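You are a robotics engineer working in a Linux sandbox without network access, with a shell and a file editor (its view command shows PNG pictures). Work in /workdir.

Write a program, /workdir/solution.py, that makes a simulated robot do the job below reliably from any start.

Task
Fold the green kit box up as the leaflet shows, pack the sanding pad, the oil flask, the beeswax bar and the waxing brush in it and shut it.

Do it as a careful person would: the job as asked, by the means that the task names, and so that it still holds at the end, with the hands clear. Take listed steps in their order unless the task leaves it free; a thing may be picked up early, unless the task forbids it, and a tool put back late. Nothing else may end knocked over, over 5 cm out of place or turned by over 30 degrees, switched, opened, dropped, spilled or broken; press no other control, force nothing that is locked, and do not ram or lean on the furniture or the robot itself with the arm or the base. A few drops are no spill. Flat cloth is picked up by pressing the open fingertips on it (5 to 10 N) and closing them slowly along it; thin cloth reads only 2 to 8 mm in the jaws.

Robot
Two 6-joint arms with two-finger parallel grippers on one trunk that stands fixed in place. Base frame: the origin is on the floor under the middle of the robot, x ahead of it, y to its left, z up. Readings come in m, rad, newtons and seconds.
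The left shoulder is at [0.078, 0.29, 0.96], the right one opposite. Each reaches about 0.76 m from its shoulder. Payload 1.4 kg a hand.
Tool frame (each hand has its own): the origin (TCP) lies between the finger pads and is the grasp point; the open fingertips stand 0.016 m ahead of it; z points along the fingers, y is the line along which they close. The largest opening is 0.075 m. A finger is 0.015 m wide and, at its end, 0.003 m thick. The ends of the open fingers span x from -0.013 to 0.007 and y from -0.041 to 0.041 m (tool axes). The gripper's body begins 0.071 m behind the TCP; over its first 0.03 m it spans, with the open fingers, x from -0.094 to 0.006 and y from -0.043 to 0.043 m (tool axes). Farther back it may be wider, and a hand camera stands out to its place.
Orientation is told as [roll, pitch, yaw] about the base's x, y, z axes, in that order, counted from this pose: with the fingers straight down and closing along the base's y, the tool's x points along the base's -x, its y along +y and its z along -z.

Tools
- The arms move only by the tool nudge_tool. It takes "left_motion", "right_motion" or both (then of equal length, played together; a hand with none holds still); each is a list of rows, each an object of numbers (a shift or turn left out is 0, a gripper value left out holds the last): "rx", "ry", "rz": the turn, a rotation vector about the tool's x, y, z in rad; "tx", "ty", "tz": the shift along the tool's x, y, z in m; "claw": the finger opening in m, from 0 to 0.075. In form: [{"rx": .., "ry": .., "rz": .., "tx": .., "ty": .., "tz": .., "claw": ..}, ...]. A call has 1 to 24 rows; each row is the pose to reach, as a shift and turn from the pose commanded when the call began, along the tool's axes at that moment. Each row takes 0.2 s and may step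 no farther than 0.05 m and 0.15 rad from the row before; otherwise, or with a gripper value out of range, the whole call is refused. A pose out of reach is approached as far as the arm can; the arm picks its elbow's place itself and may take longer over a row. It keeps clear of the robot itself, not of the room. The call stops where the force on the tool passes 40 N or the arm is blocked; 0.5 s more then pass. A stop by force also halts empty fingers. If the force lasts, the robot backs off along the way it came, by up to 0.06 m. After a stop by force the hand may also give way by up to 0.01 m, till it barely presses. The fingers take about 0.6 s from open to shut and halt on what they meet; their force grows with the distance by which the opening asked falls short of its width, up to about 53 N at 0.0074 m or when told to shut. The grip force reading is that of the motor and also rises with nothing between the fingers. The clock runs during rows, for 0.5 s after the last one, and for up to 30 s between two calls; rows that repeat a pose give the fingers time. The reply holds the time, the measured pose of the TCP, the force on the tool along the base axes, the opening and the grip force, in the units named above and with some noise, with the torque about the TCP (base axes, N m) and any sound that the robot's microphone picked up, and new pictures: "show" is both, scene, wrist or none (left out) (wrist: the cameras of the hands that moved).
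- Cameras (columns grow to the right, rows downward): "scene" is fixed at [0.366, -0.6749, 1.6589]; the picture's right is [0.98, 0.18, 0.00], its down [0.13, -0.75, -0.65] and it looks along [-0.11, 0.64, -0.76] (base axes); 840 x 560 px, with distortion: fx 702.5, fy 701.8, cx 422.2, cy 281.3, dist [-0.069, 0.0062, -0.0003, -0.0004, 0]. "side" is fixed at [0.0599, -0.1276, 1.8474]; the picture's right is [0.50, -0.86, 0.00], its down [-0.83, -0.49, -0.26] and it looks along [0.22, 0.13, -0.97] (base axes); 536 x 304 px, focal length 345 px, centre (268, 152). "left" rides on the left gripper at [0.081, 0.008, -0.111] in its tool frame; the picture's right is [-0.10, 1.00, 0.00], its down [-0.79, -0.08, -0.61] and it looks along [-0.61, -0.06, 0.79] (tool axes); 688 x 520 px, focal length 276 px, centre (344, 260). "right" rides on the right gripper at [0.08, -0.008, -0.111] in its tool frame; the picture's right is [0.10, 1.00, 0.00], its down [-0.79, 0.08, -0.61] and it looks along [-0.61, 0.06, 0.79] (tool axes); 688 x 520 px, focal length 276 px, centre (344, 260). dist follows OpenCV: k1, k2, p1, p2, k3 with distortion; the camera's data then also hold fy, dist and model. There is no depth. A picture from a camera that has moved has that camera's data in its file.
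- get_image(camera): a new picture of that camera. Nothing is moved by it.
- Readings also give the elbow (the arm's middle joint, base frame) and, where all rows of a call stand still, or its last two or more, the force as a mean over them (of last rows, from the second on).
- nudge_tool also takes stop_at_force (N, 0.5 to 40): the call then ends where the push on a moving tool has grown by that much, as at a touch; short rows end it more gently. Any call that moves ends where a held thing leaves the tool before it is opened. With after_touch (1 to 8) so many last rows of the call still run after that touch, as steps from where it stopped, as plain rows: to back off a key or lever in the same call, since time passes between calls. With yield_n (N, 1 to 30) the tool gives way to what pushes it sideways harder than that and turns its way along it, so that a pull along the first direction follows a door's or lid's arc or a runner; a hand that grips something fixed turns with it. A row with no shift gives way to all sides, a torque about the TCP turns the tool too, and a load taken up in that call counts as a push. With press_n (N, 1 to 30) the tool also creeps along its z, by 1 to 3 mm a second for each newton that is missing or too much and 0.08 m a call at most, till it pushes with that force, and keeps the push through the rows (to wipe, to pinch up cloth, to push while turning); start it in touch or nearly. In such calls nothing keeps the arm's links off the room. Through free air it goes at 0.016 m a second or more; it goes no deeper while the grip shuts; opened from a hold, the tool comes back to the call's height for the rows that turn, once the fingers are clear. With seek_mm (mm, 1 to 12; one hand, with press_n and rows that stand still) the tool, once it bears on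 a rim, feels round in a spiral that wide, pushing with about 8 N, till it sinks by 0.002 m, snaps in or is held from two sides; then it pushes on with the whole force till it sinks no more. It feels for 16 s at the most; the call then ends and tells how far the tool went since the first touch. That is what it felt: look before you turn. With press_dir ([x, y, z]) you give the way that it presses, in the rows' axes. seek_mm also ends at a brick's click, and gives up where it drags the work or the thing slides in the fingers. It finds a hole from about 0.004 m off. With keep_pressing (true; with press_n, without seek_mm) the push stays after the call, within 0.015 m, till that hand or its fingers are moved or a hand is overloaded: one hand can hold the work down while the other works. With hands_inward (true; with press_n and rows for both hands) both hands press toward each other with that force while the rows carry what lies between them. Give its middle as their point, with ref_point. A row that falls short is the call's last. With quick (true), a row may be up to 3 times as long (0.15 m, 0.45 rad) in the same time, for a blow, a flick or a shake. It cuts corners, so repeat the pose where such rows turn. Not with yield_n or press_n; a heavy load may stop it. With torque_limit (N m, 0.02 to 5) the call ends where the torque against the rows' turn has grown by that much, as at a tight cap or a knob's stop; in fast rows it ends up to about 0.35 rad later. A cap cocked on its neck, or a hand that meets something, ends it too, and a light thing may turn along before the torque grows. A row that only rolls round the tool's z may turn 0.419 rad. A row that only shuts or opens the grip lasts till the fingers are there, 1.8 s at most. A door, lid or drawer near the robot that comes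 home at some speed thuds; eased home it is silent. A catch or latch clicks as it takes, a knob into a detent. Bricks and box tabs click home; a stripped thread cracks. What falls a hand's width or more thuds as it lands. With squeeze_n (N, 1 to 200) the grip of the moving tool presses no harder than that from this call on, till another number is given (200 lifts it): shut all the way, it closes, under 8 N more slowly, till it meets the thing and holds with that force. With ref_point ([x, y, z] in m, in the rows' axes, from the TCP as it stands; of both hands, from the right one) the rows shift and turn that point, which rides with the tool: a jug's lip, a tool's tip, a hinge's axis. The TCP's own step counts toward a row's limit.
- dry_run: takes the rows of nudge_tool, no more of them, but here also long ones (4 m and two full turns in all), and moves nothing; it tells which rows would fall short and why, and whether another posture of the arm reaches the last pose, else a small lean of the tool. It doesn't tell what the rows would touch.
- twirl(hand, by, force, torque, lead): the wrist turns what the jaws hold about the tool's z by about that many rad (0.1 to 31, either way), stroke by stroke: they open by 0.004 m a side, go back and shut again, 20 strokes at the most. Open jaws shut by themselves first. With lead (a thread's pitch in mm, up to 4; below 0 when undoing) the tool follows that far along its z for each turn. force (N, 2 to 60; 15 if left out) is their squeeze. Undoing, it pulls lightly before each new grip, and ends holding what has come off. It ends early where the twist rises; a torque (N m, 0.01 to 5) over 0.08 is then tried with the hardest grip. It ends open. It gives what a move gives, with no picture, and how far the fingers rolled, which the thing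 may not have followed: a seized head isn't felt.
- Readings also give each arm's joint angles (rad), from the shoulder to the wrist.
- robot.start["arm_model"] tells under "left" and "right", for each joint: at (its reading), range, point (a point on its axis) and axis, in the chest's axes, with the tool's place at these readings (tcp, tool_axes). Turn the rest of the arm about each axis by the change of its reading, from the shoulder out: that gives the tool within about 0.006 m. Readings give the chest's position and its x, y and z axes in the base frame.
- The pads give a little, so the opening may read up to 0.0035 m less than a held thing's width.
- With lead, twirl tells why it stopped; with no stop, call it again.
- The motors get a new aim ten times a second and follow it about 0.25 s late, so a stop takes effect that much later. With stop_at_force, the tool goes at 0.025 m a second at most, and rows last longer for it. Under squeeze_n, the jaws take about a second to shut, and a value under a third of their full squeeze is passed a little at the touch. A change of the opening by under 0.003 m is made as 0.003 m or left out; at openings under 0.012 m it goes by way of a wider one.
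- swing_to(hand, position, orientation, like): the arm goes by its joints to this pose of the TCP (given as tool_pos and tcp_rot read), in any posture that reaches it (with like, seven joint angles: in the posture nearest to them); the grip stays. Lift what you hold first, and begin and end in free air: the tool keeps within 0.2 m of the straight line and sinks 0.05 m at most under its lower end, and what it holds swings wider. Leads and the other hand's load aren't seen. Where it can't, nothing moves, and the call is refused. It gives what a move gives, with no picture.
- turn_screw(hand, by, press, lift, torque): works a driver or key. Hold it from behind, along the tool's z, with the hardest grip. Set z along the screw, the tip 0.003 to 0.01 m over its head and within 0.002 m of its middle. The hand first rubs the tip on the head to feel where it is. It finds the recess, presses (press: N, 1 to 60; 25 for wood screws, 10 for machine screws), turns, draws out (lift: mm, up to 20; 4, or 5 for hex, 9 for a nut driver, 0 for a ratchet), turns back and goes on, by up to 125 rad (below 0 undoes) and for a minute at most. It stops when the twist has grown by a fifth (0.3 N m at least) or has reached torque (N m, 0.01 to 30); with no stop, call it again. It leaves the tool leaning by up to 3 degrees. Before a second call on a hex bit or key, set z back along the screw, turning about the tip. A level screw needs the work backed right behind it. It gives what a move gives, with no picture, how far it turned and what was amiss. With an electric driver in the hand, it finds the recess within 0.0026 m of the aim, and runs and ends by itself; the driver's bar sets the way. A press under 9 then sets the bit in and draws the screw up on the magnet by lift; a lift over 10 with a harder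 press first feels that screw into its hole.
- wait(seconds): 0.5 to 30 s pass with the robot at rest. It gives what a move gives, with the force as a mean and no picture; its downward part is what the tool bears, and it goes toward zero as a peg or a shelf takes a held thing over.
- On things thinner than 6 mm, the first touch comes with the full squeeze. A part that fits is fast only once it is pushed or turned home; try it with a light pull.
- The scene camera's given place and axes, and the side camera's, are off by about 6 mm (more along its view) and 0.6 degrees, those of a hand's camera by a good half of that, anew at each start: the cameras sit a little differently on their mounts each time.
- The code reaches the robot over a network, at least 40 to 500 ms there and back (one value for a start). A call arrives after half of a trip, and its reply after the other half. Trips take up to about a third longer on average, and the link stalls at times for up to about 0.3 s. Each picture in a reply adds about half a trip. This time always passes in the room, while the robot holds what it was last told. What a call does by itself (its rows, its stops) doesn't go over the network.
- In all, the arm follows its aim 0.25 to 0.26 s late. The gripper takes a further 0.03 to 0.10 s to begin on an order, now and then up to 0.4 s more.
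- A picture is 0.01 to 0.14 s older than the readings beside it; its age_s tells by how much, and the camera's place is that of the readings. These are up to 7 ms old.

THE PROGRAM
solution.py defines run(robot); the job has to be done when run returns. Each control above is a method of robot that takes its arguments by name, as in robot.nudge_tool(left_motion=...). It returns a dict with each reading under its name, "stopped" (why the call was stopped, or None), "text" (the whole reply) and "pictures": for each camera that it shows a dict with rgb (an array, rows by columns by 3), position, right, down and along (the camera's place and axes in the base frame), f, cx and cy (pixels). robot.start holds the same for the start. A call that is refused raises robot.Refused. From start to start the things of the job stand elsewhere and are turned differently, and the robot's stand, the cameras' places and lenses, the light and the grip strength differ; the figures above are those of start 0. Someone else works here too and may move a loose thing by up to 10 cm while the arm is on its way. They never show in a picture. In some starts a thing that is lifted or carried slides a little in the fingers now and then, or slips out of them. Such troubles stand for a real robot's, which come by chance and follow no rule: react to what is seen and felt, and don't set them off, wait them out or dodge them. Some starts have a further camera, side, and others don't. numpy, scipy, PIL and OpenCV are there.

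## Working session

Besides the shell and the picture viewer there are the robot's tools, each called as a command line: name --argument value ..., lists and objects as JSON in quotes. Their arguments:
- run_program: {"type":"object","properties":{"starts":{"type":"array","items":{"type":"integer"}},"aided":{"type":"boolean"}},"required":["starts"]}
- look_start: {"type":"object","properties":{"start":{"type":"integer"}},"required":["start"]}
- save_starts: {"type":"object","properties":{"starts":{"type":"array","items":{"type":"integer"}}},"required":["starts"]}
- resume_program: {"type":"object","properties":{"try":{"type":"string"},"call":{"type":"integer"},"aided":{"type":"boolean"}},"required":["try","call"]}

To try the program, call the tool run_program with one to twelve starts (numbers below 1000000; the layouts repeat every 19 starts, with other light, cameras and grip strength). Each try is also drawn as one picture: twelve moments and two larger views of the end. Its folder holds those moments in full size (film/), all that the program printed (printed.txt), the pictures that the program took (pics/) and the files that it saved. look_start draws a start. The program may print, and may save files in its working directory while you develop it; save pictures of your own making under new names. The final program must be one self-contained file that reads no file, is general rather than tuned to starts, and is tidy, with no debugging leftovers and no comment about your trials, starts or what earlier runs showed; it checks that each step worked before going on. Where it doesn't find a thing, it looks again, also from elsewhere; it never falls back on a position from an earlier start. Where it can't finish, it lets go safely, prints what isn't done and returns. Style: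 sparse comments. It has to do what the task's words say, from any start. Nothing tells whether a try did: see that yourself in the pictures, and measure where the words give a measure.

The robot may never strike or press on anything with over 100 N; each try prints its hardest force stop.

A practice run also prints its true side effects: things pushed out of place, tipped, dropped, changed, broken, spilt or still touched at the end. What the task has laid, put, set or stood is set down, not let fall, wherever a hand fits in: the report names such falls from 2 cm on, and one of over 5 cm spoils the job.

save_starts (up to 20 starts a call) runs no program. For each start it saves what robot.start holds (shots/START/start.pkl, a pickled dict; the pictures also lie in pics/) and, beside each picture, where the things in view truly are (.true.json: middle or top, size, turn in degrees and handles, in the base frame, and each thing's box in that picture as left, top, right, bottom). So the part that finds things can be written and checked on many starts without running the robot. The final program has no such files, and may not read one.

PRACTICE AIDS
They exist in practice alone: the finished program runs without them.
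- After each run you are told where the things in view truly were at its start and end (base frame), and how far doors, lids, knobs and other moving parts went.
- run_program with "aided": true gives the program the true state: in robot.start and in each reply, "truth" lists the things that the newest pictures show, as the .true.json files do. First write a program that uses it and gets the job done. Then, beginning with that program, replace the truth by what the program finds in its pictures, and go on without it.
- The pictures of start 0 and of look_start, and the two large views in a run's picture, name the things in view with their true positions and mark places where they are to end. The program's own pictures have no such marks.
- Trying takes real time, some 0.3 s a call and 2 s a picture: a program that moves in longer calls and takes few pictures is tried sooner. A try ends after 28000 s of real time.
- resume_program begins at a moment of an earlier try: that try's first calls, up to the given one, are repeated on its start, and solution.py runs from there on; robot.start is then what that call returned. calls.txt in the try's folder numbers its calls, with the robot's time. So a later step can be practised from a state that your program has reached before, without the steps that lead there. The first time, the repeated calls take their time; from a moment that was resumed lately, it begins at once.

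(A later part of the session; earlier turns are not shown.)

```bash
cd /workdir; cat src/rig.py src/job.py src/place.py
```

```text
# ---------------------------------------------------------------- moving
HOPELESS = 60


class Trouble(Exception):
    pass


class Setback(Trouble):
    pass


class Step:
    """A pose of the hand, with its opening, the force that it pushes with, and the box as it then stands.

    Where the work can give way in one direction only, that is its normal, and load is the force expected along it.
    The fingers may touch the work for the exempt length from their tips.
    """

    def __init__(self, T, claw=None, push=np.zeros(3), point=(0, 0, TIP_Z), box=None, normal=None, load=0.0, exempt=0.05):
        self.T, self.claw, self.push, self.point, self.box = T, claw, push, point, box
        self.normal, self.load, self.exempt = normal, load, exempt


def tip_of(T):
    return apply(T, (0, 0, TIP_Z))


def stand_gap(spheres):
    return gaps_to_block(spheres[:-5], np.eye(4), (-0.3, -0.5, 0), (0.15, 0.5, 0.89)).min() - 0.026


def other(hand):
    return HANDS[hand == 'left']


class Rig:
    def __init__(self, robot):
        self.robot, self.reply = robot, robot.start
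        self.arms = {hand: Arm(hand, robot.start) for hand in HANDS}
        self.sight = Sight(self.arms, robot.start['pictures'])
        self.leaflet = frame(p=(2, 0, 0))
        self.span = self.carrying = self.wanted = None
        self.items = {}
        self.sounds = []
        self.holder = self.holding = self.held = None
        self.worker, self.tries = 'right', 0
        self.dice = np.random.default_rng(0)

    def note(self, reply):
        self.reply = reply
        for arm in self.arms.values():
            arm.read(reply)
        self.sounds += [word for word in ('click', 'thud') if word in reply['text']]

    @property
    def box(self):
        return self.sight.box

    def pictures(self, *cameras):
        out = []
        for name in cameras:
            if name in HANDS or name in self.sight.mounts:
                data = self.robot.get_image(camera=name)['pictures'][name]
                if name in HANDS:
                    self.arms[name].q = ik(name, cam_pose(data) @ inv(self.arms[name].mount))[0]
                out.append(self.sight.prepare(name, data))
                if self.carrying:
                    out[-1].hide(self.sight.camera(name), np.c_[apply(self.arms[self.carrying[0]].pose, self.carrying[1]), np.full(len(self.carrying[1]), 0.022)], 0)
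                if name in HANDS and name != self.holder:
                    self.sight.drift(name)
                    self.sight.see_fingers(out[-1])
        return out

    def look(self, *cameras):
        """Brings the estimate up to date; False if the box isn't seen where it should be."""
        return max(self.sight.fit(picture) for picture in self.pictures(*cameras)) > 0.6

    def send(self, paths, rest=0, **options):
        """Plays the steps of one or both hands."""
        count = max(map(len, paths.values())) + rest
        rows, first = [], {hand: self.arms[hand].cmd for hand in paths}
        last = first
        for i in range(count):
            steps = {hand: path[min(i, len(path) - 1)] for hand, path in paths.items()}
            goal = {hand: self.arms[hand].command(step) for hand, step in steps.items()}
            parts = max(len(line(last[hand], goal[hand], 0.048, 0.145)) for hand in paths)
            rows += [{hand: (between(last[hand], goal[hand], (j + 1) / parts), steps[hand].claw) for hand in paths} for j in range(parts)]
            last = goal
        for k in range(0, len(rows), 24):
            motions = {hand + '_motion': self.arms[hand].rows([row[hand] for row in rows[k:k + 24]]) for hand in paths}
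            try:
                reply = self.robot.nudge_tool(**motions, **options)
            except self.robot.Refused as why:
                for arm in self.arms.values():
                    arm.resync(self.reply)
                raise Setback(why)
            self.note(reply)
            if reply['stopped']:
                for arm in self.arms.values():
                    arm.resync(reply)
                if 'left the tool' in reply['stopped'] and not self.carrying:
                    return self.send({**({self.holder: [self.holding]} if self.holder else {}), **{hand: path[-1:] for hand, path in paths.items()}}, 1, **options)
                self.holder = None
                raise Setback(reply['stopped'])
            short = re.search(r'(\w+) hand out of reach.*?row (\d+).*?short by ([\d.]+) m and ([\d.]+) rad', reply['text'])
            if short:
                end = k + int(short[2]) - 1
                for hand in paths:
                    A, B = rows[end - 1][hand][0] if end else first[hand], rows[end][hand][0]
                    whole = np.linalg.norm(B[:3, 3] - A[:3, 3]) + 0.2 * np.linalg.norm(logm(A[:3, :3].T @ B[:3, :3]))
                    self.arms[hand].cmd = between(B, A, min(1.0, (float(short[3]) + 0.2 * float(short[4])) / (whole + 1e-9)) * (hand == short[1]))
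                raise Setback(f'the {short[1]} hand fell short of a pose')
        for hand in paths:
            if np.linalg.norm(tip_of(self.arms[hand].pose) - tip_of(self.arms[hand].goal)) > 0.04:
                raise Setback(f'the {hand} hand did not go where it was told')

    def reset(self, hand):
        """Gives the arm's aim anew, as a pose in the room."""
        position, turned = self.reply[hand + '_tool_pos'], self.reply[hand + '_tcp_rot']
        try:
            reply = self.robot.swing_to(hand=hand, position=list(position), orientation=list(turned), like=list(self.reply[hand + '_joint angles']))
        except self.robot.Refused:
            return
        for name in HANDS if reply['stopped'] else [hand]:
            self.arms[name].resync(reply if reply['stopped'] else self.reply)
        self.note(reply)

    def withdraw(self, hand, by=0.04, claw=None):
        """Draws the hand up and back."""
        T = self.arms[hand].goal
        way = unit(EZ - T[:3, 2])
        self.send({hand: [Step(self.raised(hand, shifted(T, d * way), 0), claw) for d in np.arange(1, 4) * by / 3]})

    def rise(self, hand):
        """Lets go and lifts the hand straight up."""
        arm, self.carrying = self.arms[hand], None
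        with suppress(Setback):
            self.send({hand: [Step(arm.goal, max(0.03, arm.width + 0.012))]}, rest=2, squeeze_n=200)
            self.ease(hand, [Step(self.raised(hand, arm.goal, height)) for height in (0.02, 0.04, 0.06, 0.08)], rows=2)
        self.reset(hand)

    def clear(self):
        """Takes both hands away from the work, whatever they were at."""
        order = sorted(HANDS, key=lambda hand: hand == self.holder)
        self.holder, self.carrying, self.wanted, self.sight.tipped = None, None, None, False
        for hand in order:
            arm = self.arms[hand]
            arm.bias, arm.fade, arm.aim = np.zeros(6), np.zeros(6), arm.q
            with suppress(Setback):
                self.send({hand: [Step(arm.goal, arm.width + 0.012 if arm.width > 0.002 else None)]}, rest=2, squeeze_n=200)
                self.withdraw(hand, 0.06)
        for hand in order:
            for _ in range(3):
                with suppress(Setback):
                    self.reset(hand)
                    self.travel(hand, home_pose(hand))
                    break

    def move(self, hand, T, claw=None, step=0.03, **options):
        self.send({hand: [Step(P, claw) for P in line(self.arms[hand].goal, T, step)]}, **options)

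    def follow(self, hand, steps, limit=14.0, gain=0.7, patience=0):
        """Goes step by step against a load, making up for what the soft joints fall short. With patience, a step that lags is repeated harder."""
        arm = self.arms[hand]
        free, extra = arm.bias, 0.0
        for step in steps:
            aim = apply(step.T, step.point)
            way = unit(aim - apply(arm.goal, step.point) + 1e-9) if step.normal is None else step.normal
            for left in range(patience, -1, -1):
                if step.normal is not None:
                    force = np.clip(0.7 * step.load + extra, 0, limit)
                    arm.bias = free + arm.yielding(arm.q, force * way, step.point)
                self.send({hand: [step]})
                self.trace(hand, step)
                behind, give = (aim - apply(arm.pose, step.point)) @ way, arm.yielding(arm.q, way, step.point)
                more = gain * behind / (give ** 2 @ STIFFNESS)
                again = left and behind > 0.004
                boost = max(0.0, 0.8 - more) if again else 0.0
                if step.normal is None:
                    arm.bias = arm.bias + boost * give
                    again = arm.make_up(gain, limit) and again
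                else:
                    extra, again = force - 0.7 * step.load + more + boost, again and force < limit
                if not again:
                    break

    def trace(self, hand, step):
        pass

    def ease(self, hand, steps, rows=5):
        """Goes through the steps while giving up what follow has made up."""
        arm = self.arms[hand]
        arm.fade = arm.bias / rows
        self.send({hand: steps}, rest=max(0, rows - len(steps)))
        arm.bias, arm.fade = np.zeros(6), np.zeros(6)

    # ------------------------------------------------------------ choosing how to hold the hand
    def spheres(self, hand):
        """Where the arm is, and where it is told to be."""
        arm = self.arms[hand]
        return arm_spheres(hand, arm.pose, arm.width, arm.q), arm_spheres(hand, arm.cmd, arm.width, ik(hand, arm.cmd)[0])

    def step_spheres(self, hand, step, q):
        arm = self.arms[hand]
        width = arm.width if step.claw is None else step.claw
        real, force = arm_spheres(hand, step.T, width, q), step.push + (0 if step.normal is None else step.load * step.normal)
        if not force.any():
            return real, real, 0.0
        offsets = arm.yielding(q, force, step.point)
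        overload = arm.overload(q, offsets)
        aim = q + offsets / max(1.0, overload)
        beyond = np.maximum(np.maximum(Q_LOW - aim, aim - Q_HIGH), 0).max()
        return real, arm_spheres(hand, fk(hand, aim), width, aim), (max(0, overload - 0.8) / 0.25) ** 2 + (beyond / 0.05) ** 2

    def swept(self, hand, steps):
        real, told, _ = zip(*(self.step_spheres(hand, step, self.arms[hand].joints_for(step.T)[0]) for step in steps))
        return np.vstack(real), np.vstack(told)

    def reach_cost(self, hand, T):
        q, short = self.arms[hand].joints_for(T)
        over = np.maximum(np.maximum(Q_LOW - q, q - Q_HIGH) + rad(12), 0) / rad(6)
        return (over ** 4).sum() + (max(0, short + 0.04) / 0.018) ** 4, q

    def room_cost(self, hand, step, q, rival, free=False):
        """How near the arm comes to the furniture, the work, the other arm and its own strength; free: the fingertips count too."""
        S, told, strain = self.step_spheres(hand, step, q)
        box = step.box or self.box
        want = np.clip(0.2 * SETBACK - 0.006, 0.015 if free else -1, 0.025)
        near = (SETBACK > step.exempt) | free
        gaps = {'table': (S[:, 2] - S[:, 3] - TABLE - want)[near],
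                'leaflet': gaps_to_block(S, self.leaflet, (0, -0.2, 0), (0.05, 0.23, 0.31)) - np.maximum(want, 0.004),
                'stand': 2 * min(stand_gap(S), stand_gap(told) - 0.004),
                'box': (box.gaps(S) - want * 0.7)[near],
                'items': self.item_gaps(S) - np.maximum(want * 0.7, 0.002)}
        if rival:
            gaps['arm'] = min(gaps_between(S, rival[0]).min() - 0.016, gaps_between(told, rival[1]).min() - 0.026)
        if free and self.carrying and self.carrying[0] == hand:
            load = np.c_[apply(step.T, self.carrying[1]), np.full(len(self.carrying[1]), 0.015)]
            gaps['load'] = np.minimum(box.gaps(load), self.item_gaps(load))
        self.tight = {name: np.min(gap) for name, gap in gaps.items()}
        return strain + sum((max(0, -gap) / 0.006) ** 3 for gap in self.tight.values())

    def item_gaps(self, spheres):
        return np.min([np.ones(len(spheres))] + [gaps_to_block(spheres, F, ITEMS[name].low, ITEMS[name].high)
                                                 for name, F in self.items.items() if name != self.wanted], 0)

    def cost(self, hand, steps, rival, ceiling=np.inf, free=False):
        reach = [self.reach_cost(hand, step.T) for step in steps]
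        worst = max(c for c, _ in reach) + sum(np.abs(a[1] - b[1]).max() > 2.5 for a, b in zip(reach, reach[1:])) * 100
        room = 0.0
        for step, (_, q) in zip(steps, reach):
            if worst + room >= ceiling:
                break
            room = max(room, self.room_cost(hand, step, q, rival, free))
        return worst + room

    def choose(self, hand, options, steps_of, rival=None, ceiling=HOPELESS, free=False):
        """Of (dislike, option) pairs, the option whose steps are best in reach and clear, and its cost."""
        best, pick = ceiling, None
        for dislike, option in sorted(options, key=lambda pair: pair[0]):
            if dislike >= best:
                break
            cost = dislike + self.cost(hand, steps_of(option), rival, best - dislike, free)
            if cost < best:
                best, pick = cost, option
        return pick, best

    # ------------------------------------------------------------ through free air
    def joint_path(self, hand, poses):
        arm = self.arms[hand]
        qs = [arm.joints_for(T)[0] for T in poses]
        out = []
        for a, b in zip(qs, qs[1:]):
            count = int(np.abs(b - a).max() / 0.11) + 1
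            out += [arm.true_pose(a + (b - a) * (i + 1) / count, np.zeros(6)) for i in range(count)]
        return out

    def raised(self, hand, T, height):
        """The pose lifted till the fingertips are that high over the table, drawn in as far as the reach needs."""
        T = shifted(T, EZ * max(0, TABLE + height - apply(T, (0, 0, TIP_Z))[2]))
        inward = unit((BASES[hand] - T[:3, 3]) * [1, 1, 0])
        for _ in range(12):
            q, short = self.arms[hand].joints_for(T)
            if short < -0.01:
                break
            T = shifted(T, 0.01 * inward)
        return self.arms[hand].true_pose(np.clip(q, Q_LOW + 0.04, Q_HIGH - 0.04), np.zeros(6))

    def route(self, hand, T, claw):
        """The clearest of some ways to the pose: out from where the hand is, over, and in."""
        arm, rival = self.arms[hand], self.spheres(other(hand))
        here, best = arm.goal, (np.inf, None)
        ways = [(height * 8 + 0.7 * by_home + 6 * (out + into), height, by_home, out, into)
                for height, by_home, out, into in product((0.08, 0.12, 0.17, 0.23, 0.28), (0, 1, 2), (0, 0.05), (0, 0.05))]
        for dislike, height, by_home, out, into in sorted(ways):
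            if dislike >= best[0] or best[0] < 3:
                break
            start, end = here @ frame(p=-out * EZ), T @ frame(p=-into * EZ)
            top, over = self.raised(hand, start, height), self.raised(hand, end, height)
            via = [self.raised(hand, home_pose(hand), height)] * (by_home == 2) + [self.raised(hand, between(top, over, 0.5) @ frame(p=-0.1 * EZ), height)] * (by_home == 1)
            leaving = self.joint_path(hand, [here] + line(here, start, 0.025) + line(start, top, 0.025))
            coming = self.joint_path(hand, [top] + via + line(over, end, 0.025) + line(end, T, 0.025))
            steps = [Step(P) for P in leaving] + [Step(P, claw) for P in coming]
            cost = dislike
            for step in steps:
                free = min(np.linalg.norm(tip_of(step.T) - tip_of(P)) for P in (here, T)) > 0.045
                cost = max(cost, dislike + self.room_cost(hand, step, arm.joints_for(step.T)[0], rival, free) * (1 if free else 0.3))
                if cost >= best[0]:
                    break
            else:
                best = cost, steps
        return best

    def park(self, hand):
        if np.linalg.norm(self.arms[hand].goal - home_pose(hand)) > 0.05:
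            self.travel(hand, home_pose(hand))

    def travel(self, hand, T, claw=None):
        self.travel_cost, steps = self.route(hand, T, claw)
        self.send({hand: thinned(self.arms[hand].goal, steps) + [Step(T, claw)]})


def thinned(T, steps):
    """The steps without those that lie close to the one before."""
    out = []
    for step in steps:
        if len(line(T, step.T, 0.015, 0.06)) > 1:
            out.append(step)
            T = step.T
    return out


def home_pose(hand):
    return frame(DOWN, (0.32, 0.41 if hand == 'left' else -0.38, TABLE + 0.19))


# ---------------------------------------------------------------- the job
ON_BASE = [('base', spot) for spot in ((0, -0.03), (0, 0.03), (0, -0.05), (0, 0.05), (0, 0), (0.04, 0), (-0.04, 0))]
ON_LID = [('lid', spot) for spot in ((0.02, 0), (0, 0), (0.02, 0.03), (0.02, -0.03), (0.05, 0), (-0.015, 0))]
ON_RIM = [('wall top', (0.0035, along)) for along in (0, 0.04, -0.04, 0.07, -0.07)]
ON_FLAT = [('lid', (0.09, 0)), ('lid', (0.04, 0))] + ON_BASE


def any_angle(name, top=130, least=-12):
    return [{name: angle} for angle in range(least, top, 3)]


def total(rig, names):
    return sum(rig.box.angles[name] for name in names)


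def persist(rig, what, done, action, check, tries=6):
    """Repeats an action till the check shows that it has worked."""
    for rig.tries in range(tries):
        if done():
            return
        try:
            action()
        except Setback as why:
            say('SETBACK', why)
            rig.clear()
        check()
    if not done():
        raise Trouble(f'could not {what}')


def fold_panel(rig, name, top, enough, places, holds):
    def action():
        if rig.box.angles[name] < 9:
            peel(rig, [name], places, holds)
        else:
            fold_over(rig, name, top + 3 * max(0, rig.tries - 1), places, holds)
    persist(rig, 'fold the ' + name, lambda: rig.box.angles[name] > enough, action, lambda: inspect(rig, [any_angle(name)]), 8)


def far_first(rig, part):
    return sorted((f'left {part}', f'right {part}'), key=lambda name: -rig.box.frames[name][0, 3])


def get_ready(rig):
    pictures = [rig.sight.prepare(name, data) for name, data in rig.robot.start['pictures'].items()]
    if find_box(rig, pictures) < 0.6:
        seek_box(rig)
    rig.leaflet = find_leaflet(rig, pictures)
    for hand in HANDS:
        rig.travel(hand, home_pose(hand))
    rig.look('scene', 'side')
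    for hand in HANDS:
        calibrate(rig, hand)
        if hand == 'right':
            find_items(rig, ITEMS)
        rig.travel(hand, home_pose(hand))
    ys = np.r_[rim(rig.box)[:, 1], [F[1, 3] for F in rig.items.values()]]
    rig.span = ys.min(), ys.max()


def lift_inner_wall(rig):
    persist(rig, 'lift the inner wall', lambda: total(rig, FRONT) > 9, lambda: peel(rig, FRONT[1:], [0, 0.012, -0.012], ON_BASE),
            lambda: inspect(rig, [[{'wall top': angle / 3, 'inner wall': angle * 2 / 3} for angle in range(-6, 50, 3)]]))


def fold_sides(rig):
    for name in far_first(rig, 'side'):
        fold_panel(rig, name, 143, 73, [0, 0.03, -0.03, 0.055, -0.055], ON_BASE)


def fold_ears(rig, end):
    for name in far_first(rig, end + ' ear')[::-1]:
        persist(rig, 'fold the ' + name, lambda: rig.box.angles[name] > 76, lambda: fold_ear(rig, name, ON_FLAT), lambda: inspect(rig, [any_angle(name, least=-39)]), 4)


def fold_front(rig):
    shapes = [dict(zip(FRONT, angles)) for angles in product(range(0, 91, 10), (8, 25, 45), range(15, 100, 12))] + [{name: LOCKED[name] for name in FRONT}]

    def check():
        if 'click' not in rig.sounds:
            inspect(rig, [shapes, any_angle('left front ear', 140, 45), any_angle('right front ear', 140, 45)])
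    lift_inner_wall(rig)
    persist(rig, 'fold the front wall', lambda: total(rig, FRONT) > 262, lambda: roll_front(rig, ON_BASE), check, 5)


def fold_back(rig):
    def action():
        if rig.box.angles['flap'] < 9:
            peel(rig, ['flap'], [0, 0.03, -0.03, 0.05, -0.05], ON_BASE)
        else:
            raise_back(rig, ON_BASE)
    persist(rig, 'raise the back wall', lambda: rig.box.angles['back wall'] > 9, action, lambda: inspect(rig, [any_angle('back wall', 60), any_angle('flap', 60)]))


def fold_lid(rig):
    for name in far_first(rig, 'wing'):
        fold_panel(rig, name, 168, 84, [0, 0.015, -0.015], ON_LID)
    rig.mark('wings')
    fold_panel(rig, 'flap', 100, 42, [0, 0.02, -0.02, 0.045, -0.045], ON_LID)
    let_go(rig)
    for hand in HANDS:
        rig.travel(hand, home_pose(hand))
    inspect(rig, [any_angle('back wall', 60)])


def shut_box(rig):
    shapes = [{'back wall': wall, 'lid': lid, 'flap': 57} for wall, lid in product(range(15, 80, 8), range(0, 70, 8))]
    shapes += [{**SHUT, 'lid': lid} for lid in range(70, 93, 3)]
    persist(rig, 'shut the lid', lambda: total(rig, ('back wall', 'lid')) > 175, lambda: shut_lid(rig, ON_RIM),
            lambda: inspect(rig, [shapes], lambda picture, box: support(picture, box) + coverage(picture, box) / 1e-4), 4)
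    rig.clear()


# ---------------------------------------------------------------- laying the blank straight
def rim(box, names=NAMES):
    """Points along the cut edges, as spheres just over the table."""
    pts = np.vstack([apply(box.frames[name], EDGE_AT[EDGE_PANEL == NAMES.index(name)]) for name in names])
    return np.c_[pts[:, :2], np.full(len(pts), TABLE + 0.009), np.zeros(len(pts))]


def slid(start, goal, share):
    middle = frame(p=(0, -0.06, 0))
    return between(start @ middle, goal @ middle, share) @ inv(middle)


def best_place(rig):
    """The pose, clear of the things around, in which both arms get at the blank best; None if it lies well enough."""
    start, own = rig.box.pose, rig.box.moved(np.eye(4))
    edge, wall = rig.leaflet[0, 3] - DEPTH, rig.leaflet[0, 3]
    facing = np.sign(start[0, 0])
    parts = [(rim(own, names)[::3], room) for names, room in ((['flap'], 0.05), (['inner wall'], 0.035), (['left wing', 'right wing'], 0.025))]
    whole = rim(own)[::2]

    def at(pose, spheres):
        return np.c_[apply(pose, spheres[:, :3])[:, :2], spheres[:, 2:]]

    def awkward(pose):
        x, y = pose[0, 3], pose[1, 3] * facing
        least = 0.125 if rig.box.angles['front wall'] > 45 else 0.06
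        return ((deg(np.arcsin(pose[1, 0])) / 5) ** 2 + (max(0, abs(x - 0.395) - 0.01) / 0.02) ** 2 + (max(0, y - 0.15) / 0.04) ** 2 + max(0, least - y) / 0.012
                + (max(0, edge + 0.115 - x) / 0.008) ** 2 + (max(0, x + 0.18 - wall) / 0.008) ** 2)

    def clearances(spheres):
        return np.array([gaps_to_block(spheres, F, ITEMS[name].low, ITEMS[name].high).min() for name, F in rig.items.items()])

    def crowded(pose):
        cost = sum(4 * (max(0, 1 - rig.item_gaps(at(pose, pts)).min() / room)) ** 2 for pts, room in parts)
        count = int(np.linalg.norm(at(pose, whole) - at(start, whole), axis=1).max() / 0.012) + 1
        path = np.vstack([at(slid(start, pose, t), whole) for t in np.arange(1, count + 1) / count])
        beyond = max(0, path[:, 1].max() - rig.span[1], path[:, 0].max() - max(wall - 0.01, at(start, whole)[:, 0].max()))
        bumps = np.maximum(0, np.minimum(0.012, clearances(at(start, whole))) - clearances(path))
        return cost + (beyond / 0.01) ** 2 + ((bumps / 0.0015) ** 2).sum()

    poses = [frame(turn(EZ, 90 - 90 * facing + yaw), (x, start[1, 3] + dy, TABLE))
             for yaw, x, dy in product((0, 4, -4, 8, -8, 13, -13), np.arange(0.34, 0.47, 0.0125), np.arange(-0.105, 0.11, 0.015))]
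    best, pick = awkward(start) + crowded(start) - 2.5, None
    for dislike, pose in sorted(((awkward(pose) + 5 * np.linalg.norm(pose[:3, 3] - start[:3, 3]), pose) for pose in poses), key=lambda pair: pair[0]):
        if dislike >= best:
            break
        best, pick = min((best, pick), (dislike + crowded(pose), pose), key=lambda pair: pair[0])
    return pick


def slide(rig, goal):
    """Takes a standing wall between the jaws and draws the box over the table by it."""
    def held(option, share, claw=0.0, lift=0.0):
        name, along, lean, flip = option
        now = rig.box.moved(slid(rig.box.pose, goal, share))
        F = now.frames[name]
        R = tool(F[:3, :3] @ turn(EZ, lean) @ -EX, y=flip * F[:3, 2])
        return Step(shifted(at_point(R, apply(F, (0.028, along, 0.0035 * (name == 'front wall'))), (0.002, 0, TIP_Z)), lift * EZ), claw, box=now)

    walls = [name for name in ('front wall', 'left side', 'right side') if rig.box.angles[name] > 65]
    options = [((along / 0.04) ** 2 + (lean / 22) ** 2 + rig.tries * rig.dice.random(), (name, along, lean, flip))
               for name, along, lean, flip in product(walls, (0, 0.035, -0.035), (0, 15, -15, 28, -28), (1, -1))]
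    plans = {hand: rig.choose(hand, options, lambda o: [held(o, share, 0.032, lift) for share in (0, 1) for lift in (0, 0.03)],
                              rig.swept(other(hand), [Step(home_pose(other(hand)))])) for hand in HANDS}
    hand = rig.worker = min(HANDS, key=lambda hand: plans[hand][1])
    option = plans[hand][0]
    if option is None:
        raise Setback('no way to shift the box')
    rig.planned(hand, 'slide it', option, plans[hand][1], lambda o: [held(o, t) for t in (0, 1)])
    rig.park(other(hand))
    approach(rig, hand, lambda: held(option, 0, lift=0.04).T, 0.032)
    rig.follow(hand, [held(option, 0, 0.032, lift) for lift in (0.015, 0)], limit=2)
    rig.send({hand: [held(option, 0, claw) for claw in (0.022, 0.014, 0.007, 0)]}, rest=1, squeeze_n=200)
    count = len(line(held(option, 0).T, held(option, 1).T, 0.008, 0.03))
    rig.send({hand: [held(option, share, lift=0.004) for share in np.linspace(0, 1, count + 1)]})
    rig.follow(hand, [held(option, 1)], limit=2)
    rig.trace(hand, held(option, 1))
    rig.ease(hand, [held(option, 1, 0.032, lift) for lift in (0, 0, 0, 0.012, 0.03, 0.055)], rows=6)
    rig.sight.x[Sight.BOX:Sight.BOX + 3] = goal[0, 3], goal[1, 3], np.arctan2(goal[1, 0], goal[0, 0])


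def square_up(rig):
    for rig.tries in range(2):
        goal = best_place(rig)
        if goal is None:
            return
        say('GOAL', goal[:2, 3] * 1000, deg(np.arctan2(goal[1, 0], goal[0, 0])).round(), rig.status())
        let_go(rig)
        try:
            slide(rig, goal)
        except Setback as why:
            say('SETBACK', why)
            rig.clear()
        rig.sight.loosen(0.01)
        if not rig.look('scene', rig.worker):
            seek_box(rig)
        if rig.box.angles['front wall'] < 65:
            inspect(rig, [any_angle('left side', 100, 50), any_angle('right side', 100, 50)])
```

```bash
cd /workdir; cat src/eye.py src/survey.py
```

```text
# ---------------------------------------------------------------- pictures
GREEN = 0.09


def cam_pose(data):
    u, _, v = np.linalg.svd(np.c_[data['right'], data['down'], data['along']])
    return frame(u @ v, data['position'])


class Lens:
    def __init__(self, camera, data):
        self.camera = camera
        self.focal = np.array([data['f'], data.get('fy', data['f'])])
        self.centre = np.array([data['cx'], data['cy']]) - 0.5
        self.dist = np.array(data.get('dist', np.zeros(5)), float)
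        self.clear = np.ones(np.shape(data['rgb'])[:2], np.float32)
        if camera in HANDS:
            self.clear[345:, 140:580] = 0

    def project(self, C, pts):
        q = (np.asarray(pts) - C[:3, 3]) @ C[:3, :3]
        x, y = (q[:, :2] / np.maximum(q[:, 2:], 1e-3)).T
        r2, k = np.minimum(x * x + y * y, 2.0), self.dist
        scale = 1 + k[0] * r2 + k[1] * r2 * r2
        return np.c_[x * scale + 2 * k[2] * x * y + k[3] * (r2 + 2 * x * x), y * scale + k[2] * (r2 + 2 * y * y) + 2 * k[3] * x * y] * self.focal + self.centre

    def on_plane(self, C, uv, z):
        flat = cv2.undistortPoints(((np.asarray(uv, float) - self.centre) / self.focal).reshape(-1, 1, 2), np.eye(3), self.dist)[:, 0]
        rays = np.c_[flat, np.ones(len(flat))] @ C[:3, :3].T
        return C[:3, 3] + rays * ((z - C[2, 3]) / np.minimum(rays[:, 2], -1e-6))[:, None]

    def hide(self, C, spheres, margin):
        depth = (spheres[:, :3] - C[:3, 3]) @ C[:3, 2]
        reach = np.linalg.norm(spheres[:, :3] - C[:3, 3], axis=1)
        for uv, r, d, far in zip(self.project(C, spheres[:, :3]), spheres[:, 3] + margin, depth, reach):
            if d > max(1.2 * r, 0.4 * far):
                cv2.circle(self.clear, tuple(int(a) for a in uv), int(self.focal[0] * r * far / d / np.sqrt(d * d - r * r)) + 1, 0, -1)


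class Picture(Lens):
    def __init__(self, camera, data):
        super().__init__(camera, data)
        self.rgb = cv2.GaussianBlur(np.asarray(data['rgb'], np.float32), (0, 0), 0.7)
        red, green, blue = self.rgb.transpose(2, 0, 1)
        self.green = (green - np.maximum(red, 0.85 * blue)) / (cv2.GaussianBlur(green + red, (0, 0), 5) + 10)


def sample(image, uv, outside=0.0):
    return map_coordinates(image, [uv[..., 1], uv[..., 0]], order=1, cval=outside)


# ---------------------------------------------------------------- the box's edges in a picture
NAMES = list(PANELS)
SLOTS = [np.array([(32 * s, 65.5), (32 * s, 69.8), (68.3 * s, 69.8), (68.3 * s, 65.5)]) / 1000 for s in (1, -1)]


def within(outline, point):
    return cv2.pointPolygonTest(np.float32(outline[:, :2]), (float(point[0]), float(point[1])), False) >= 0


def cut_edges():
    """Points along the card's cut edges, their outward directions (both in their panel's frame) and their panels."""
    flats = [apply(panel.flat, panel.outline) for panel in PANELS.values()]
    found = []
    for index, outline in list(enumerate(flats)) + [(0, np.c_[slot, np.full(4, CARD / 2)]) for slot in SLOTS]:
        own, hole = inv(PANELS[NAMES[index]].flat), outline is not flats[index]
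        for a, b in zip(outline, np.roll(outline, -1, 0)):
            length = np.linalg.norm(b - a)
            out = np.cross(b - a, EZ) / length
            out *= -1 if within(outline, (a + b) / 2 + 0.0005 * out) != hole else 1
            for t in np.linspace(0.004, length - 0.004, int(length / 0.006)):
                p = a + (b - a) * t / length
                tab = NAMES[index] == 'inner wall' and out[1] > 0.9 and 0.031 < abs(p[0]) < 0.069
                if hole or not (tab or any(within(flat, p + 0.0012 * out) for flat in flats)):
                    found.append((apply(own, p), own[:3, :3] @ out, index))
    return map(np.array, zip(*found))


def lineage(name):
    return [] if name is None else lineage(PANELS[name].parent) + [name]


EDGE_AT, EDGE_OUT, EDGE_PANEL = cut_edges()
CARRIES = np.array([[hinge in lineage(name) for hinge in NAMES[1:]] for name in NAMES])
SOLIDS = [np.vstack([panel.outline + EZ * s * CARD / 3 for s in (1, -1)]) for panel in PANELS.values()]
HULLS = [ConvexHull(panel.outline[:, :2]).equations for panel in PANELS.values()]


def first_hit(box, eye, pts, owner):
    """How far along the rays to the points (1: at the point) they meet a panel other than their own."""
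    hit = np.full(len(pts), np.inf)
    for index, F in enumerate(box.frames.values()):
        start, rays = (eye - F[:3, 3]) @ F[:3, :3], (pts - eye) @ F[:3, :3]
        t = (np.sign(start[2]) * CARD / 3 - start[2]) / (rays[:, 2] + 1e-12)
        inside = ((start[:2] + t[:, None] * rays[:, :2]) @ HULLS[index][:, :2].T + HULLS[index][:, 2]).max(1) < 0
        hit = np.where(inside & (t > 0) & (owner != index), np.minimum(hit, t), hit)
    return hit


def visible_edges(picture, C, box, panels=None):
    """Where green card should end in the picture: the points, their pixels, the outward directions there, and their panels."""
    pick = np.isin(EDGE_PANEL, [NAMES.index(name) for name in panels or NAMES])
    owner, eye = EDGE_PANEL[pick], C[:3, 3]
    F = np.array(list(box.frames.values()))[owner]
    pts = np.einsum('nij,nj->ni', F[:, :3, :3], EDGE_AT[pick]) + F[:, :3, 3]
    out = np.einsum('nij,nj->ni', F[:, :3, :3], EDGE_OUT[pick])
    face = F[:, :3, 2] * np.sign(((eye - pts) * F[:, :3, 2]).sum(1))[:, None]
    pts += face * CARD / 2
    uv = picture.project(C, pts)
    along = picture.project(C, pts + 0.001 * np.cross(out, face)) - uv
    across = np.c_[along[:, 1], -along[:, 0]] / (np.linalg.norm(along, axis=1)[:, None] + 1e-9)
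    per_mm = ((picture.project(C, pts + 0.001 * out) - uv) * across).sum(1)
    across *= np.sign(per_mm)[:, None]
    cut = ((picture.project(C, pts - CARD * face) - uv) * across).sum(1)
    step = out * np.minimum(0.002 / (np.abs(per_mm) + 1e-9), 0.01)[:, None]
    seen = (first_hit(box, eye, pts - step, owner) > 1) & (np.abs(per_mm) > 0.2) & (np.linalg.norm(along, axis=1) > 0.15)
    seen &= (first_hit(box, eye, pts + step, owner) > np.where(cut > 1.3, 1, 99)) & ((pts - eye) @ C[:3, 2] > 0.03)
    seen &= (sample(picture.clear, uv + 4 * across) > 0.99) & (sample(picture.clear, uv - 4 * across) > 0.99)
    return pts[seen], uv[seen], across[seen], owner[seen]


def find_edges(picture, uv, across, reach):
    """The offset from each pixel, within its reach, at which the green ends; NaN where it doesn't."""
    offsets = np.arange(-int(np.max(reach, initial=0)) - 2.5, int(np.max(reach, initial=0)) + 3, 0.5)
    at = uv[:, None] + offsets[:, None] * across[:, None]
    green = sample(picture.green, at)
    drop = (green[:, :-4] - green[:, 4:]) * (green[:, :-4] > GREEN / 2) * (green[:, 4:] < 0.7 * green[:, :-4]) * (sample(picture.clear, at[:, 4:]) > 0.99)
    share = np.abs(offsets[2:-2]) / (np.reshape(reach, (-1, 1)) + 0.5)
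    best = np.clip((np.minimum(drop, 0.12 + 0.1 * drop) * (1 - 0.5 * share) * (share <= 1)).argmax(1), 3, len(offsets) - 8)
    rows = np.arange(len(uv))[:, None]
    peak = (green[:, :-4] - green[:, 4:])[rows, best[:, None] + np.arange(-3, 4)].clip(1e-3) ** 3
    offset = offsets[2:-2][best] + peak @ np.arange(-1.5, 2, 0.5) / peak.sum(1)
    return np.where(drop[rows[:, 0], best] > 0.05, offset, np.nan)


def support(picture, box):
    """By how much the picture bears out a box of this shape."""
    C = box.pose @ picture.view
    pts, uv, across, _ = visible_edges(picture, C, box)
    spread = 0.7 + 0.0015 * picture.focal[0] / ((pts - C[:3, 3]) @ C[:3, 2])
    miss = find_edges(picture, uv, across, 2 * spread + 1)
    return (np.nan_to_num(np.exp(-0.5 * (miss / spread) ** 2)) - 0.35).sum()


def coverage(picture, box):
    """The green area that the box's shape takes up in the picture, less the area that it takes up without green."""
    C, mask = box.pose @ picture.view, np.zeros(picture.green.shape, np.uint8)
    for F, solid in zip(box.frames.values(), SOLIDS):
        pts = apply(F, solid)
        if ((pts - C[:3, 3]) @ C[:3, 2]).min() > 0.01:
            cv2.fillConvexPoly(mask, cv2.convexHull(np.int32(8 * picture.project(C, pts))), 1, shift=3)
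    return cv2.mean(picture.greenness, mask)[0] * cv2.countNonZero(mask) * (np.linalg.norm(box.pose[:3, 3] - C[:3, 3]) / picture.focal[0]) ** 2


def edge_slopes(picture, C, box, pts, across, owner, tipped):
    """How the edges shift in the picture with the camera's pose, the box's pose and its folds."""
    q = (pts - C[:3, 3]) @ C[:3, :3]
    own = np.c_[across, -(across * q[:, :2]).sum(1) / q[:, 2]] * picture.focal[0] / q[:, 2:]
    world = own @ C[:3, :3].T
    F = np.array(list(box.frames.values()))[1:]
    folds = -np.einsum('nhi,hi->nh', np.cross(pts[:, None] - F[:, :3, 3], world[:, None]), F[:, :3, 1]) * (CARRIES[owner] * 1 - tipped * (np.array(NAMES[1:]) == 'back wall')) * rad(1)
    return np.c_[np.cross(own, q), -own, world[:, :2], np.cross(pts - box.pose[:3, 3], world)[:, 2], folds]


def fingertip(picture, uv):
    """The pixel of a fingertip that stands out against the green near uv, or None."""
    zoom, half = 4, 16
    grid = np.stack(np.meshgrid(*2 * [np.arange(-half, half, 1 / zoom)]), -1) + uv
    green = sample(picture.green, grid)
    around = np.median(green[:6 * zoom])
    count, parts = cv2.connectedComponents(np.uint8(green < (around + np.percentile(green[-3 * zoom:], 10)) / 2))
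    if around < GREEN or count != 2 or not parts[-1].any() or parts[0].any() or parts[:half * zoom, [0, -1]].any():
        return None
    top = parts.any(1).argmax()
    return np.array([grid[top:top + 2 * zoom][parts[top:top + 2 * zoom] > 0][:, 0].mean(), grid[top, 0, 1]])


def twist(v):
    return frame(expm(v[:3]), v[3:6])


def box_at(v, tipped):
    """Tipped: the lid lies on the table, and what the back wall's crease has kept lifts the tray."""
    pose, angles = frame(expm(EZ * v[2]), (v[0], v[1], TABLE)), dict(zip(NAMES, np.r_[0, v[3:]]))
    return Box(pose @ LINKS['back wall'] @ bend(-angles['back wall'] * tipped) @ inv(LINKS['back wall']), angles)


class Sight:
    """One running estimate of both arms' calibration, the fixed cameras' mounts, and the box's pose and folds."""
    PARTS = {'left': slice(0, 22), 'right': slice(22, 44), 'scene': slice(44, 50), 'side': slice(50, 56)}
    BOX = 56
    tipped = False

    def __init__(self, arms, pictures):
        self.arms = arms
        self.mounts = {name: cam_pose(data) for name, data in pictures.items() if name not in HANDS}
        self.lenses = {hand: Lens(hand, pictures[hand]) for hand in HANDS}
        self.x = np.r_[PRIOR_MEAN, PRIOR_MEAN, np.zeros(12 + 2 + len(NAMES))]
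        self.cov = np.diag(np.r_[PRIOR_SD, PRIOR_SD, ([0.008] * 3 + [0.006, 0.006, 0.012]) * 2, 0.02, 0.02, 0.06, np.full(len(NAMES) - 1, 0.1)] ** 2)
        self.known = None, None
        for hand in HANDS:
            arms[hand].x = self.x[self.PARTS[hand]]

    @property
    def box(self):
        key = np.r_[self.x[self.BOX:], self.tipped]
        if not np.array_equal(self.known[0], key):
            self.known = key, box_at(key[:-1], self.tipped)
        return self.known[1]

    def expect(self, angles, doubt=3.0):
        for name, angle in angles.items():
            i = self.BOX + 2 + NAMES.index(name)
            self.x[i], self.cov[i], self.cov[:, i] = angle, 0, 0
            self.cov[i, i] = doubt ** 2

    def doubt(self, names, by):
        i = [self.BOX + 2 + NAMES.index(name) for name in names]
        self.cov[i, i] += by ** 2

    def loosen(self, shift):
        self.cov[self.BOX:self.BOX + 3, self.BOX:self.BOX + 3] += np.diag([1, 1, 50]) * shift ** 2

    def drift(self, hand):
        """A new posture brings errors of its own."""
        i = self.PARTS[hand].start + np.arange(10, 16)
        self.cov[i, i] += np.repeat([0.0006, 0.0005], 3) ** 2

    def camera(self, name, x=None):
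        x = (self.x if x is None else x)[self.PARTS[name]]
        if name not in HANDS:
            return self.mounts[name] @ twist(x)
        arm = self.arms[name]
        return arm.true_pose(arm.q, arm.lag, x) @ arm.camera_mount(x)

    def slopes(self, name, measure):
        base = measure(self.x)
        out = np.zeros((len(base), len(self.x)))
        for i in np.arange(len(self.x))[self.PARTS[name]]:
            out[:, i] = (measure(self.x + 1e-5 * (np.arange(len(self.x)) == i)) - base) / 1e-5
        return out

    def prepare(self, name, data):
        picture, C = Picture(name, data), self.camera(name)
        for hand, arm in self.arms.items():
            spheres = arm_spheres(hand, arm.pose, arm.width, arm.q)
            picture.hide(C, spheres[SETBACK < 0.1] if hand == name else spheres, 0.005 if hand == name else 0.015)
        picture.greenness = np.clip(2 * picture.green / GREEN - 1, -1, 1) * picture.clear
        picture.shake = 0.4 + 0.4 * np.linalg.norm(self.arms[name].strain) if name in HANDS else 0.05
        return picture

    def see_fingers(self, picture):
        arm = self.arms[picture.camera]
        for side in (1, -1) if arm.width > 0.03 else (0,) if arm.width < 0.001 else ():
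            def pixel(x):
                return picture.project(arm.camera_mount(x[self.PARTS[arm.hand]]), [APEX + [0, side * (arm.width / 2 + APEX_Y), 0]])[0]
            uv = fingertip(picture, pixel(self.x))
            if uv is not None:
                H, miss = self.slopes(arm.hand, pixel), uv - pixel(self.x)
                weight = np.linalg.inv(H @ self.cov @ H.T + np.eye(2))
                if miss @ weight @ miss < 14:
                    self.x += self.cov @ H.T @ weight @ miss
                    self.cov -= self.cov @ H.T @ weight @ H @ self.cov

    def fit(self, picture, panels=None, commit=True):
        """Lays the box's edges onto the picture; where most of them are found there, the estimate takes that up."""
        C0 = self.camera(picture.camera)

        def offset(x):
            D = inv(C0) @ self.camera(picture.camera, x)
            return np.r_[logm(D[:3, :3]), D[:3, 3]]
        H = np.vstack([self.slopes(picture.camera, offset), np.eye(len(self.x))[self.BOX:]])
        prior = H @ self.cov @ H.T
        prior[:6, :6] += np.diag(np.repeat([0.004, 0.001], 3) * picture.shake) ** 2
        z, info = np.zeros(len(H)), np.linalg.inv(prior)
        for scale in 3 * 0.62 ** np.arange(8):
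            C, box = C0 @ twist(z), box_at(self.x[self.BOX:] + z[6:], self.tipped)
            pts, uv, across, owner = visible_edges(picture, C, box, panels)
            if len(pts) < 15:
                return 0.0
            J = edge_slopes(picture, C, box, pts, across, owner, self.tipped)
            reach = np.clip(scale * np.sqrt(((J @ prior) * J).sum(1)), 3, 60)
            miss = find_edges(picture, uv, across, reach)
            ok = np.isfinite(miss)
            noise = 1.0 + 0.0005 * picture.focal[0] / ((pts[ok] - C[:3, 3]) @ C[:3, 2])
            goal = miss[ok] + J[ok] @ z
            for width in (0.6, 0.3, 0.2):
                weight = 1 / (noise ** 2 + (0.3 * reach[ok]) ** 2) / (1 + ((goal - J[ok] @ z) / (width * reach[ok] + 0.5 * noise)) ** 2) ** 2
                cov = np.linalg.inv(info + (J[ok].T * weight) @ J[ok])
                z = cov @ (J[ok].T * weight) @ goal
        found = (np.abs(goal - J[ok] @ z) < noise).sum() / len(pts)
        picture.view = inv(box_at(self.x[self.BOX:] + z[6:], self.tipped).pose) @ C0 @ twist(z)
        if found > 0.6 and commit:
            gain = self.cov @ H.T @ info
            self.x += gain @ z
            self.cov -= gain @ (prior - cov) @ gain.T
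            self.cov = (self.cov + self.cov.T) / 2
        return found

    def aligned(self, pictures, names):
        """The pictures in which the box is found by the panels that these folds don't move."""
        still = [name for name in NAMES if not set(names) & set(lineage(name))]
        return [picture for picture in pictures if self.fit(picture, still, commit=False) > 0.6]

    def decide(self, pictures, guesses, judge):
        """Takes up the guess at some folds that the pictures bear out best, and tells by how much it beats any that is unlike it."""
        box = self.box
        angles = np.array([list(guess.values()) for guess in guesses])
        scores = np.array([sum(judge(picture, box.folded(guess)) for picture in pictures) for guess in guesses])
        best = np.argmax(scores - np.minimum(2, np.abs(angles - [box.angles[name] for name in guesses[0]]).sum(1) / 15))
        self.expect(guesses[best], 2.5)
        return scores[best] - scores[np.abs((angles - angles[best]).sum(1)) > 10].max()

    def locate(self, pictures):
        """Searches the whole table for the box, folded as it is thought to be."""
        cell, pad = 0.005, 70
        xs, ys = np.arange(-pad, 110 + pad) * cell + 0.15, np.arange(-pad, 170 + pad) * cell - 0.3
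        box = self.box.moved(np.eye(4))
        pts = np.vstack([apply(box.frames[name], [(x, y, 0) for x in np.arange(p.low[0] + 0.004, p.high[0], 0.02) for y in np.arange(p.low[1] + 0.004, p.high[1], 0.02)
                                                 if within(p.outline, (x, y))]) for name, p in PANELS.items()])
        level = np.round(pts[:, 2] / 0.015).astype(int)
        layers = {}
        for k in set(level):
            grid = np.stack(np.meshgrid(xs, ys, [TABLE + CARD + 0.015 * k], indexing='ij'), -1).reshape(-1, 3)
            votes = [sample(np.clip(picture.green / GREEN - 1, -1, 0.5) * picture.clear, picture.project(C, grid)) * (0.4 if picture.camera in HANDS else 1)
                     for picture, C in pictures]
            layers[k] = sum(votes).reshape(len(xs), len(ys))
        best = (-np.inf,)
        for yaw in rad(np.arange(0, 360, 3)):
            cells = np.round(pts @ expm(EZ * yaw).T / cell).astype(int) + pad
            score = sum(layers[k][i:i + 110, j:j + 170] for k, (i, j, _) in zip(level, cells))
            i, j = np.unravel_index(score.argmax(), score.shape)
            best = max(best, (score[i, j], xs[pad + i], ys[pad + j], yaw))
        self.x[self.BOX:self.BOX + 3] = best[1:]
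        self.loosen(0.012)


APEX, APEX_Y = np.array([0.004, 0, TIP_Z]), 0.0024


# ---------------------------------------------------------------- getting to know the place
ALL_CAMERAS = ('scene', 'side') + HANDS
DEPTH = 0.375  # of the table, in front of the leaflet


def find_box(rig, pictures):
    sight = rig.sight
    sight.locate([(picture, sight.camera(picture.camera)) for picture in pictures])
    return max([sight.fit(picture) for picture in sorted(pictures, key=lambda picture: picture.camera in HANDS)])


def seek_box(rig):
    rig.clear()
    for spot in ((0.4, 0.15), (0.4, 0), (0.45, 0.25)):
        if find_box(rig, rig.pictures(*ALL_CAMERAS)) > 0.6:
            return
        look_at(rig, 'left', (*spot, TABLE))
    raise Trouble('the box is not to be seen')


def find_leaflet(rig, pictures):
    """The pose of the leaflet, from the line along which table turns into paper; just behind the blank if that isn't seen."""
    cell, length = 0.004, 105
    near = rig.box.pose[0, 3] + 0.05
    grid = np.stack(np.meshgrid(np.arange(0, 0.3, cell), np.arange(-0.45, 0.45, cell), [0], indexing='ij'), -1)[:, :, 0]
    best = (0.08, frame(turn(EY, 33), (rim(rig.box)[:, 0].max() + 0.02, rig.box.pose[1, 3], TABLE)))
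    for yaw in range(-12, 13):
        F = frame(turn(EZ, yaw), (near, rig.box.pose[1, 3], TABLE))
        votes, weights = 0, 0.2
        for picture in pictures:
            uv = picture.project(rig.sight.camera(picture.camera), apply(F, grid.reshape(-1, 3))).reshape(*grid.shape[:2], 2)
            red, green, blue = (sample(picture.rgb[..., i], uv) + 5 for i in range(3))
            pale, clear = blue / np.maximum(red, green), sample(picture.clear, uv)
            weight = clear[4:] * clear[:-4] * (1 if picture.camera == 'scene' else 0.3)
            votes += weight * np.clip(np.minimum(np.log(blue[4:] / blue[:-4]), 2 * (pale[4:] - pale[:-4])), -0.1, 0.3)
            weights += weight
        score = cv2.blur(votes / weights, (length, 3), borderType=cv2.BORDER_CONSTANT) * (1 - grid[2:-2, :, 0])
        i, j = np.unravel_index(score.argmax(), score.shape)
        if score[i, j] > best[0]:
            best = score[i, j], frame(turn(EZ, yaw) @ turn(EY, 33), apply(F, grid[i + 2, j]))
    return best[1]


def viewing(hand, target, option, aside=-0.01):
    swing, lean, roll, distance = option
    way = BASES[hand] - target
    R = turn(EZ, deg(np.arctan2(way[1], way[0])) + swing) @ turn(EY, lean) @ turn(EZ, 180 - swing + roll) @ DOWN
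    return at_point(R, target, (aside, 0, distance))


def look_at(rig, hand, target, poorness=lambda C: 0.0, distances=(0.08, 0.12, 0.17)):
    """Brings the hand's camera over the target, where its view is the least poor."""
    arm, options = rig.arms[hand], []
    for option in product((0, 35, -35), (0, 17, 34, 50), (0, 40, -40, 80, -80), distances):
        T = viewing(hand, np.array(target), option, 0.02)
        if rig.reach_cost(hand, T)[0] < 3:
            effort = 4 * np.linalg.norm(T[:3, 3] - arm.pose[:3, 3]) + 0.4 * np.linalg.norm(logm(T[:3, :3].T @ arm.pose[:3, :3]))
            options.append((effort + poorness(T @ arm.camera_mount()) + rig.tries * rig.dice.random(), T))
    T, _ = rig.choose(hand, options, lambda T: [Step(T, OPEN)], rig.spheres(other(hand)), free=True)
    if T is not None:
        rig.travel(hand, T, OPEN)


def look_at_folds(rig, hand, names, before):
    """Goes to where the edges in the picture tell most about these folds, away from the places that it has looked from."""
    box, lens, rival = rig.box, rig.sight.lenses[hand], rig.spheres(other(hand))[0]
    moved = [name for name in NAMES if set(names) & set(lineage(name))]

    def poorness(C):
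        pts, _, across, owner = visible_edges(lens, C, box, moved)
        rays = (pts - C[:3, 3])[:, None] * np.linspace(0.2, 1, 9)[:, None] + C[:3, 3]
        free = gaps_between(np.c_[rays.reshape(-1, 3), np.full(rays.size // 3, 0.015)], rival).reshape(-1, 9).min(1) > 0
        shifts = edge_slopes(lens, C, box, pts, across, owner, False)[free][:, [8 + NAMES.index(name) for name in names]]
        telling = np.minimum(1, (2 * shifts) ** 2).sum(0).min()
        return 30 / (2 + telling) + sum(6 * np.exp(-(np.linalg.norm(C[:3, 3] - place) / 0.08) ** 2) for place in before)
    look_at(rig, hand, np.mean([apply(box.frames[name], PANELS[name].outline.mean(0)) for name in names], 0), poorness, (0.07, 0.11))


def inspect(rig, choices, judge=support, sure=4.5):
    """Measures some folds, from further places till the pictures leave no doubt. Each choice is a list of guesses."""
    names, seen, before, hand = [name for guesses in choices for name in guesses[0]], [], [], rig.worker
    for left in (3, 2, 1, 0):
        rig.sight.loosen(0.002)
        pictures = rig.sight.aligned(rig.pictures(hand, *([] if seen else ['scene'])), names)
        seen += pictures
        margin = min([rig.sight.decide(seen, guesses, judge) for guesses in choices]) if seen else 0
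        if margin > sure or not left:
            break
        before.append(rig.sight.camera(hand)[:3, 3])
        if left == 2 and not seen:
            seek_box(rig)
        if left == 1 and not rig.holder:
            hand = other(hand)
        look_at_folds(rig, hand, names, before)
    for picture in pictures:
        rig.sight.fit(picture)
    rig.checked(choices, margin, len(before))


def see_items(rig, hand, names):
    """Notes and gives the poses of those items that the hand's camera shows well from where it is."""
    picture = rig.pictures(hand)[0]
    rig.sight.fit(picture)
    eye = rig.sight.camera(hand)[:3, 3]
    found = {name: pose for name, (fit, pose) in spot_items(rig.sight, picture, names).items()
             if fit > 0.42 and np.linalg.norm(eye - pose[:3, 3]) < min(0.42, 1.45 * (eye[2] - TABLE))}
    rig.items.update(found)
    rig.spotted(found, hand)
    return found


def find_items(rig, names):
    """Looks for the items from near by: where they last were, where the fixed cameras show them, then all over the table."""
    missing = list(names)

    def spots():
        yield from (rig.items[name][:3, 3] for name in list(missing) if name in missing and name in rig.items)
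        yield np.array([0.42, -0.2, TABLE])
        for hand in HANDS:
            rig.travel(hand, home_pose(hand))
        for picture in rig.pictures('scene', 'side'):
            yield from (pose[:3, 3] for name, (_, pose) in spot_items(rig.sight, picture, list(missing)).items() if name in missing)
        yield rig.box.pose[:3, 3]
        yield from (np.array([x, y, TABLE]) for y, x in product((-0.25, -0.05, 0.15, -0.42, 0.35), (0.62, 0.3, 0.46)))

    if rig.items:
        for name in see_items(rig, rig.worker, missing):
            missing.remove(name)
    for spot in spots() if missing else ():
        hand = HANDS[int(spot[1] < 0.05)]
        if hand != rig.worker:
            rig.travel(rig.worker, home_pose(rig.worker))
        rig.worker = hand
        look_at(rig, hand, spot, lambda C: 20 * (1 + unit(spot - C[:3, 3])[2]) + 20 * abs(C[2, 3] - TABLE - 0.26))
        for name in see_items(rig, hand, missing):
            missing.remove(name)
        if not missing:
            return
    if missing:
        raise Trouble('could not find the ' + ', the '.join(missing))


def calibrate(rig, hand):
    """The hand looks at the blank in several postures, which shows how far its readings are off."""
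    s = 1 if hand == 'left' else -1
    for spot, wish in (((0, -0.03), (0, 0, 0)), ((0, -0.08), (-50 * s, 35, -70 * s)), ((0, -0.03), (0, 35, 0)), ((0, 0), (55 * s, 35, 80 * s)), ((0, -0.03), (0, 12, 95 * s))):
        target = apply(rig.box.pose, (*spot, 0))
        options = [(((np.array(change) / (25, 10, 25, 0.03)) ** 2).sum(), np.r_[wish, 0.11] + change)
                   for change in product((0, 25, -25), (0, 10, 20), (0, 25, -25), (0, 0.04))]
        option, _ = rig.choose(hand, options, lambda o: [Step(viewing(hand, target, o), OPEN)], rig.spheres(other(hand)), 12, True)
        if option is not None:
            rig.travel(hand, viewing(hand, target, option), OPEN)
            rig.look(hand)
```

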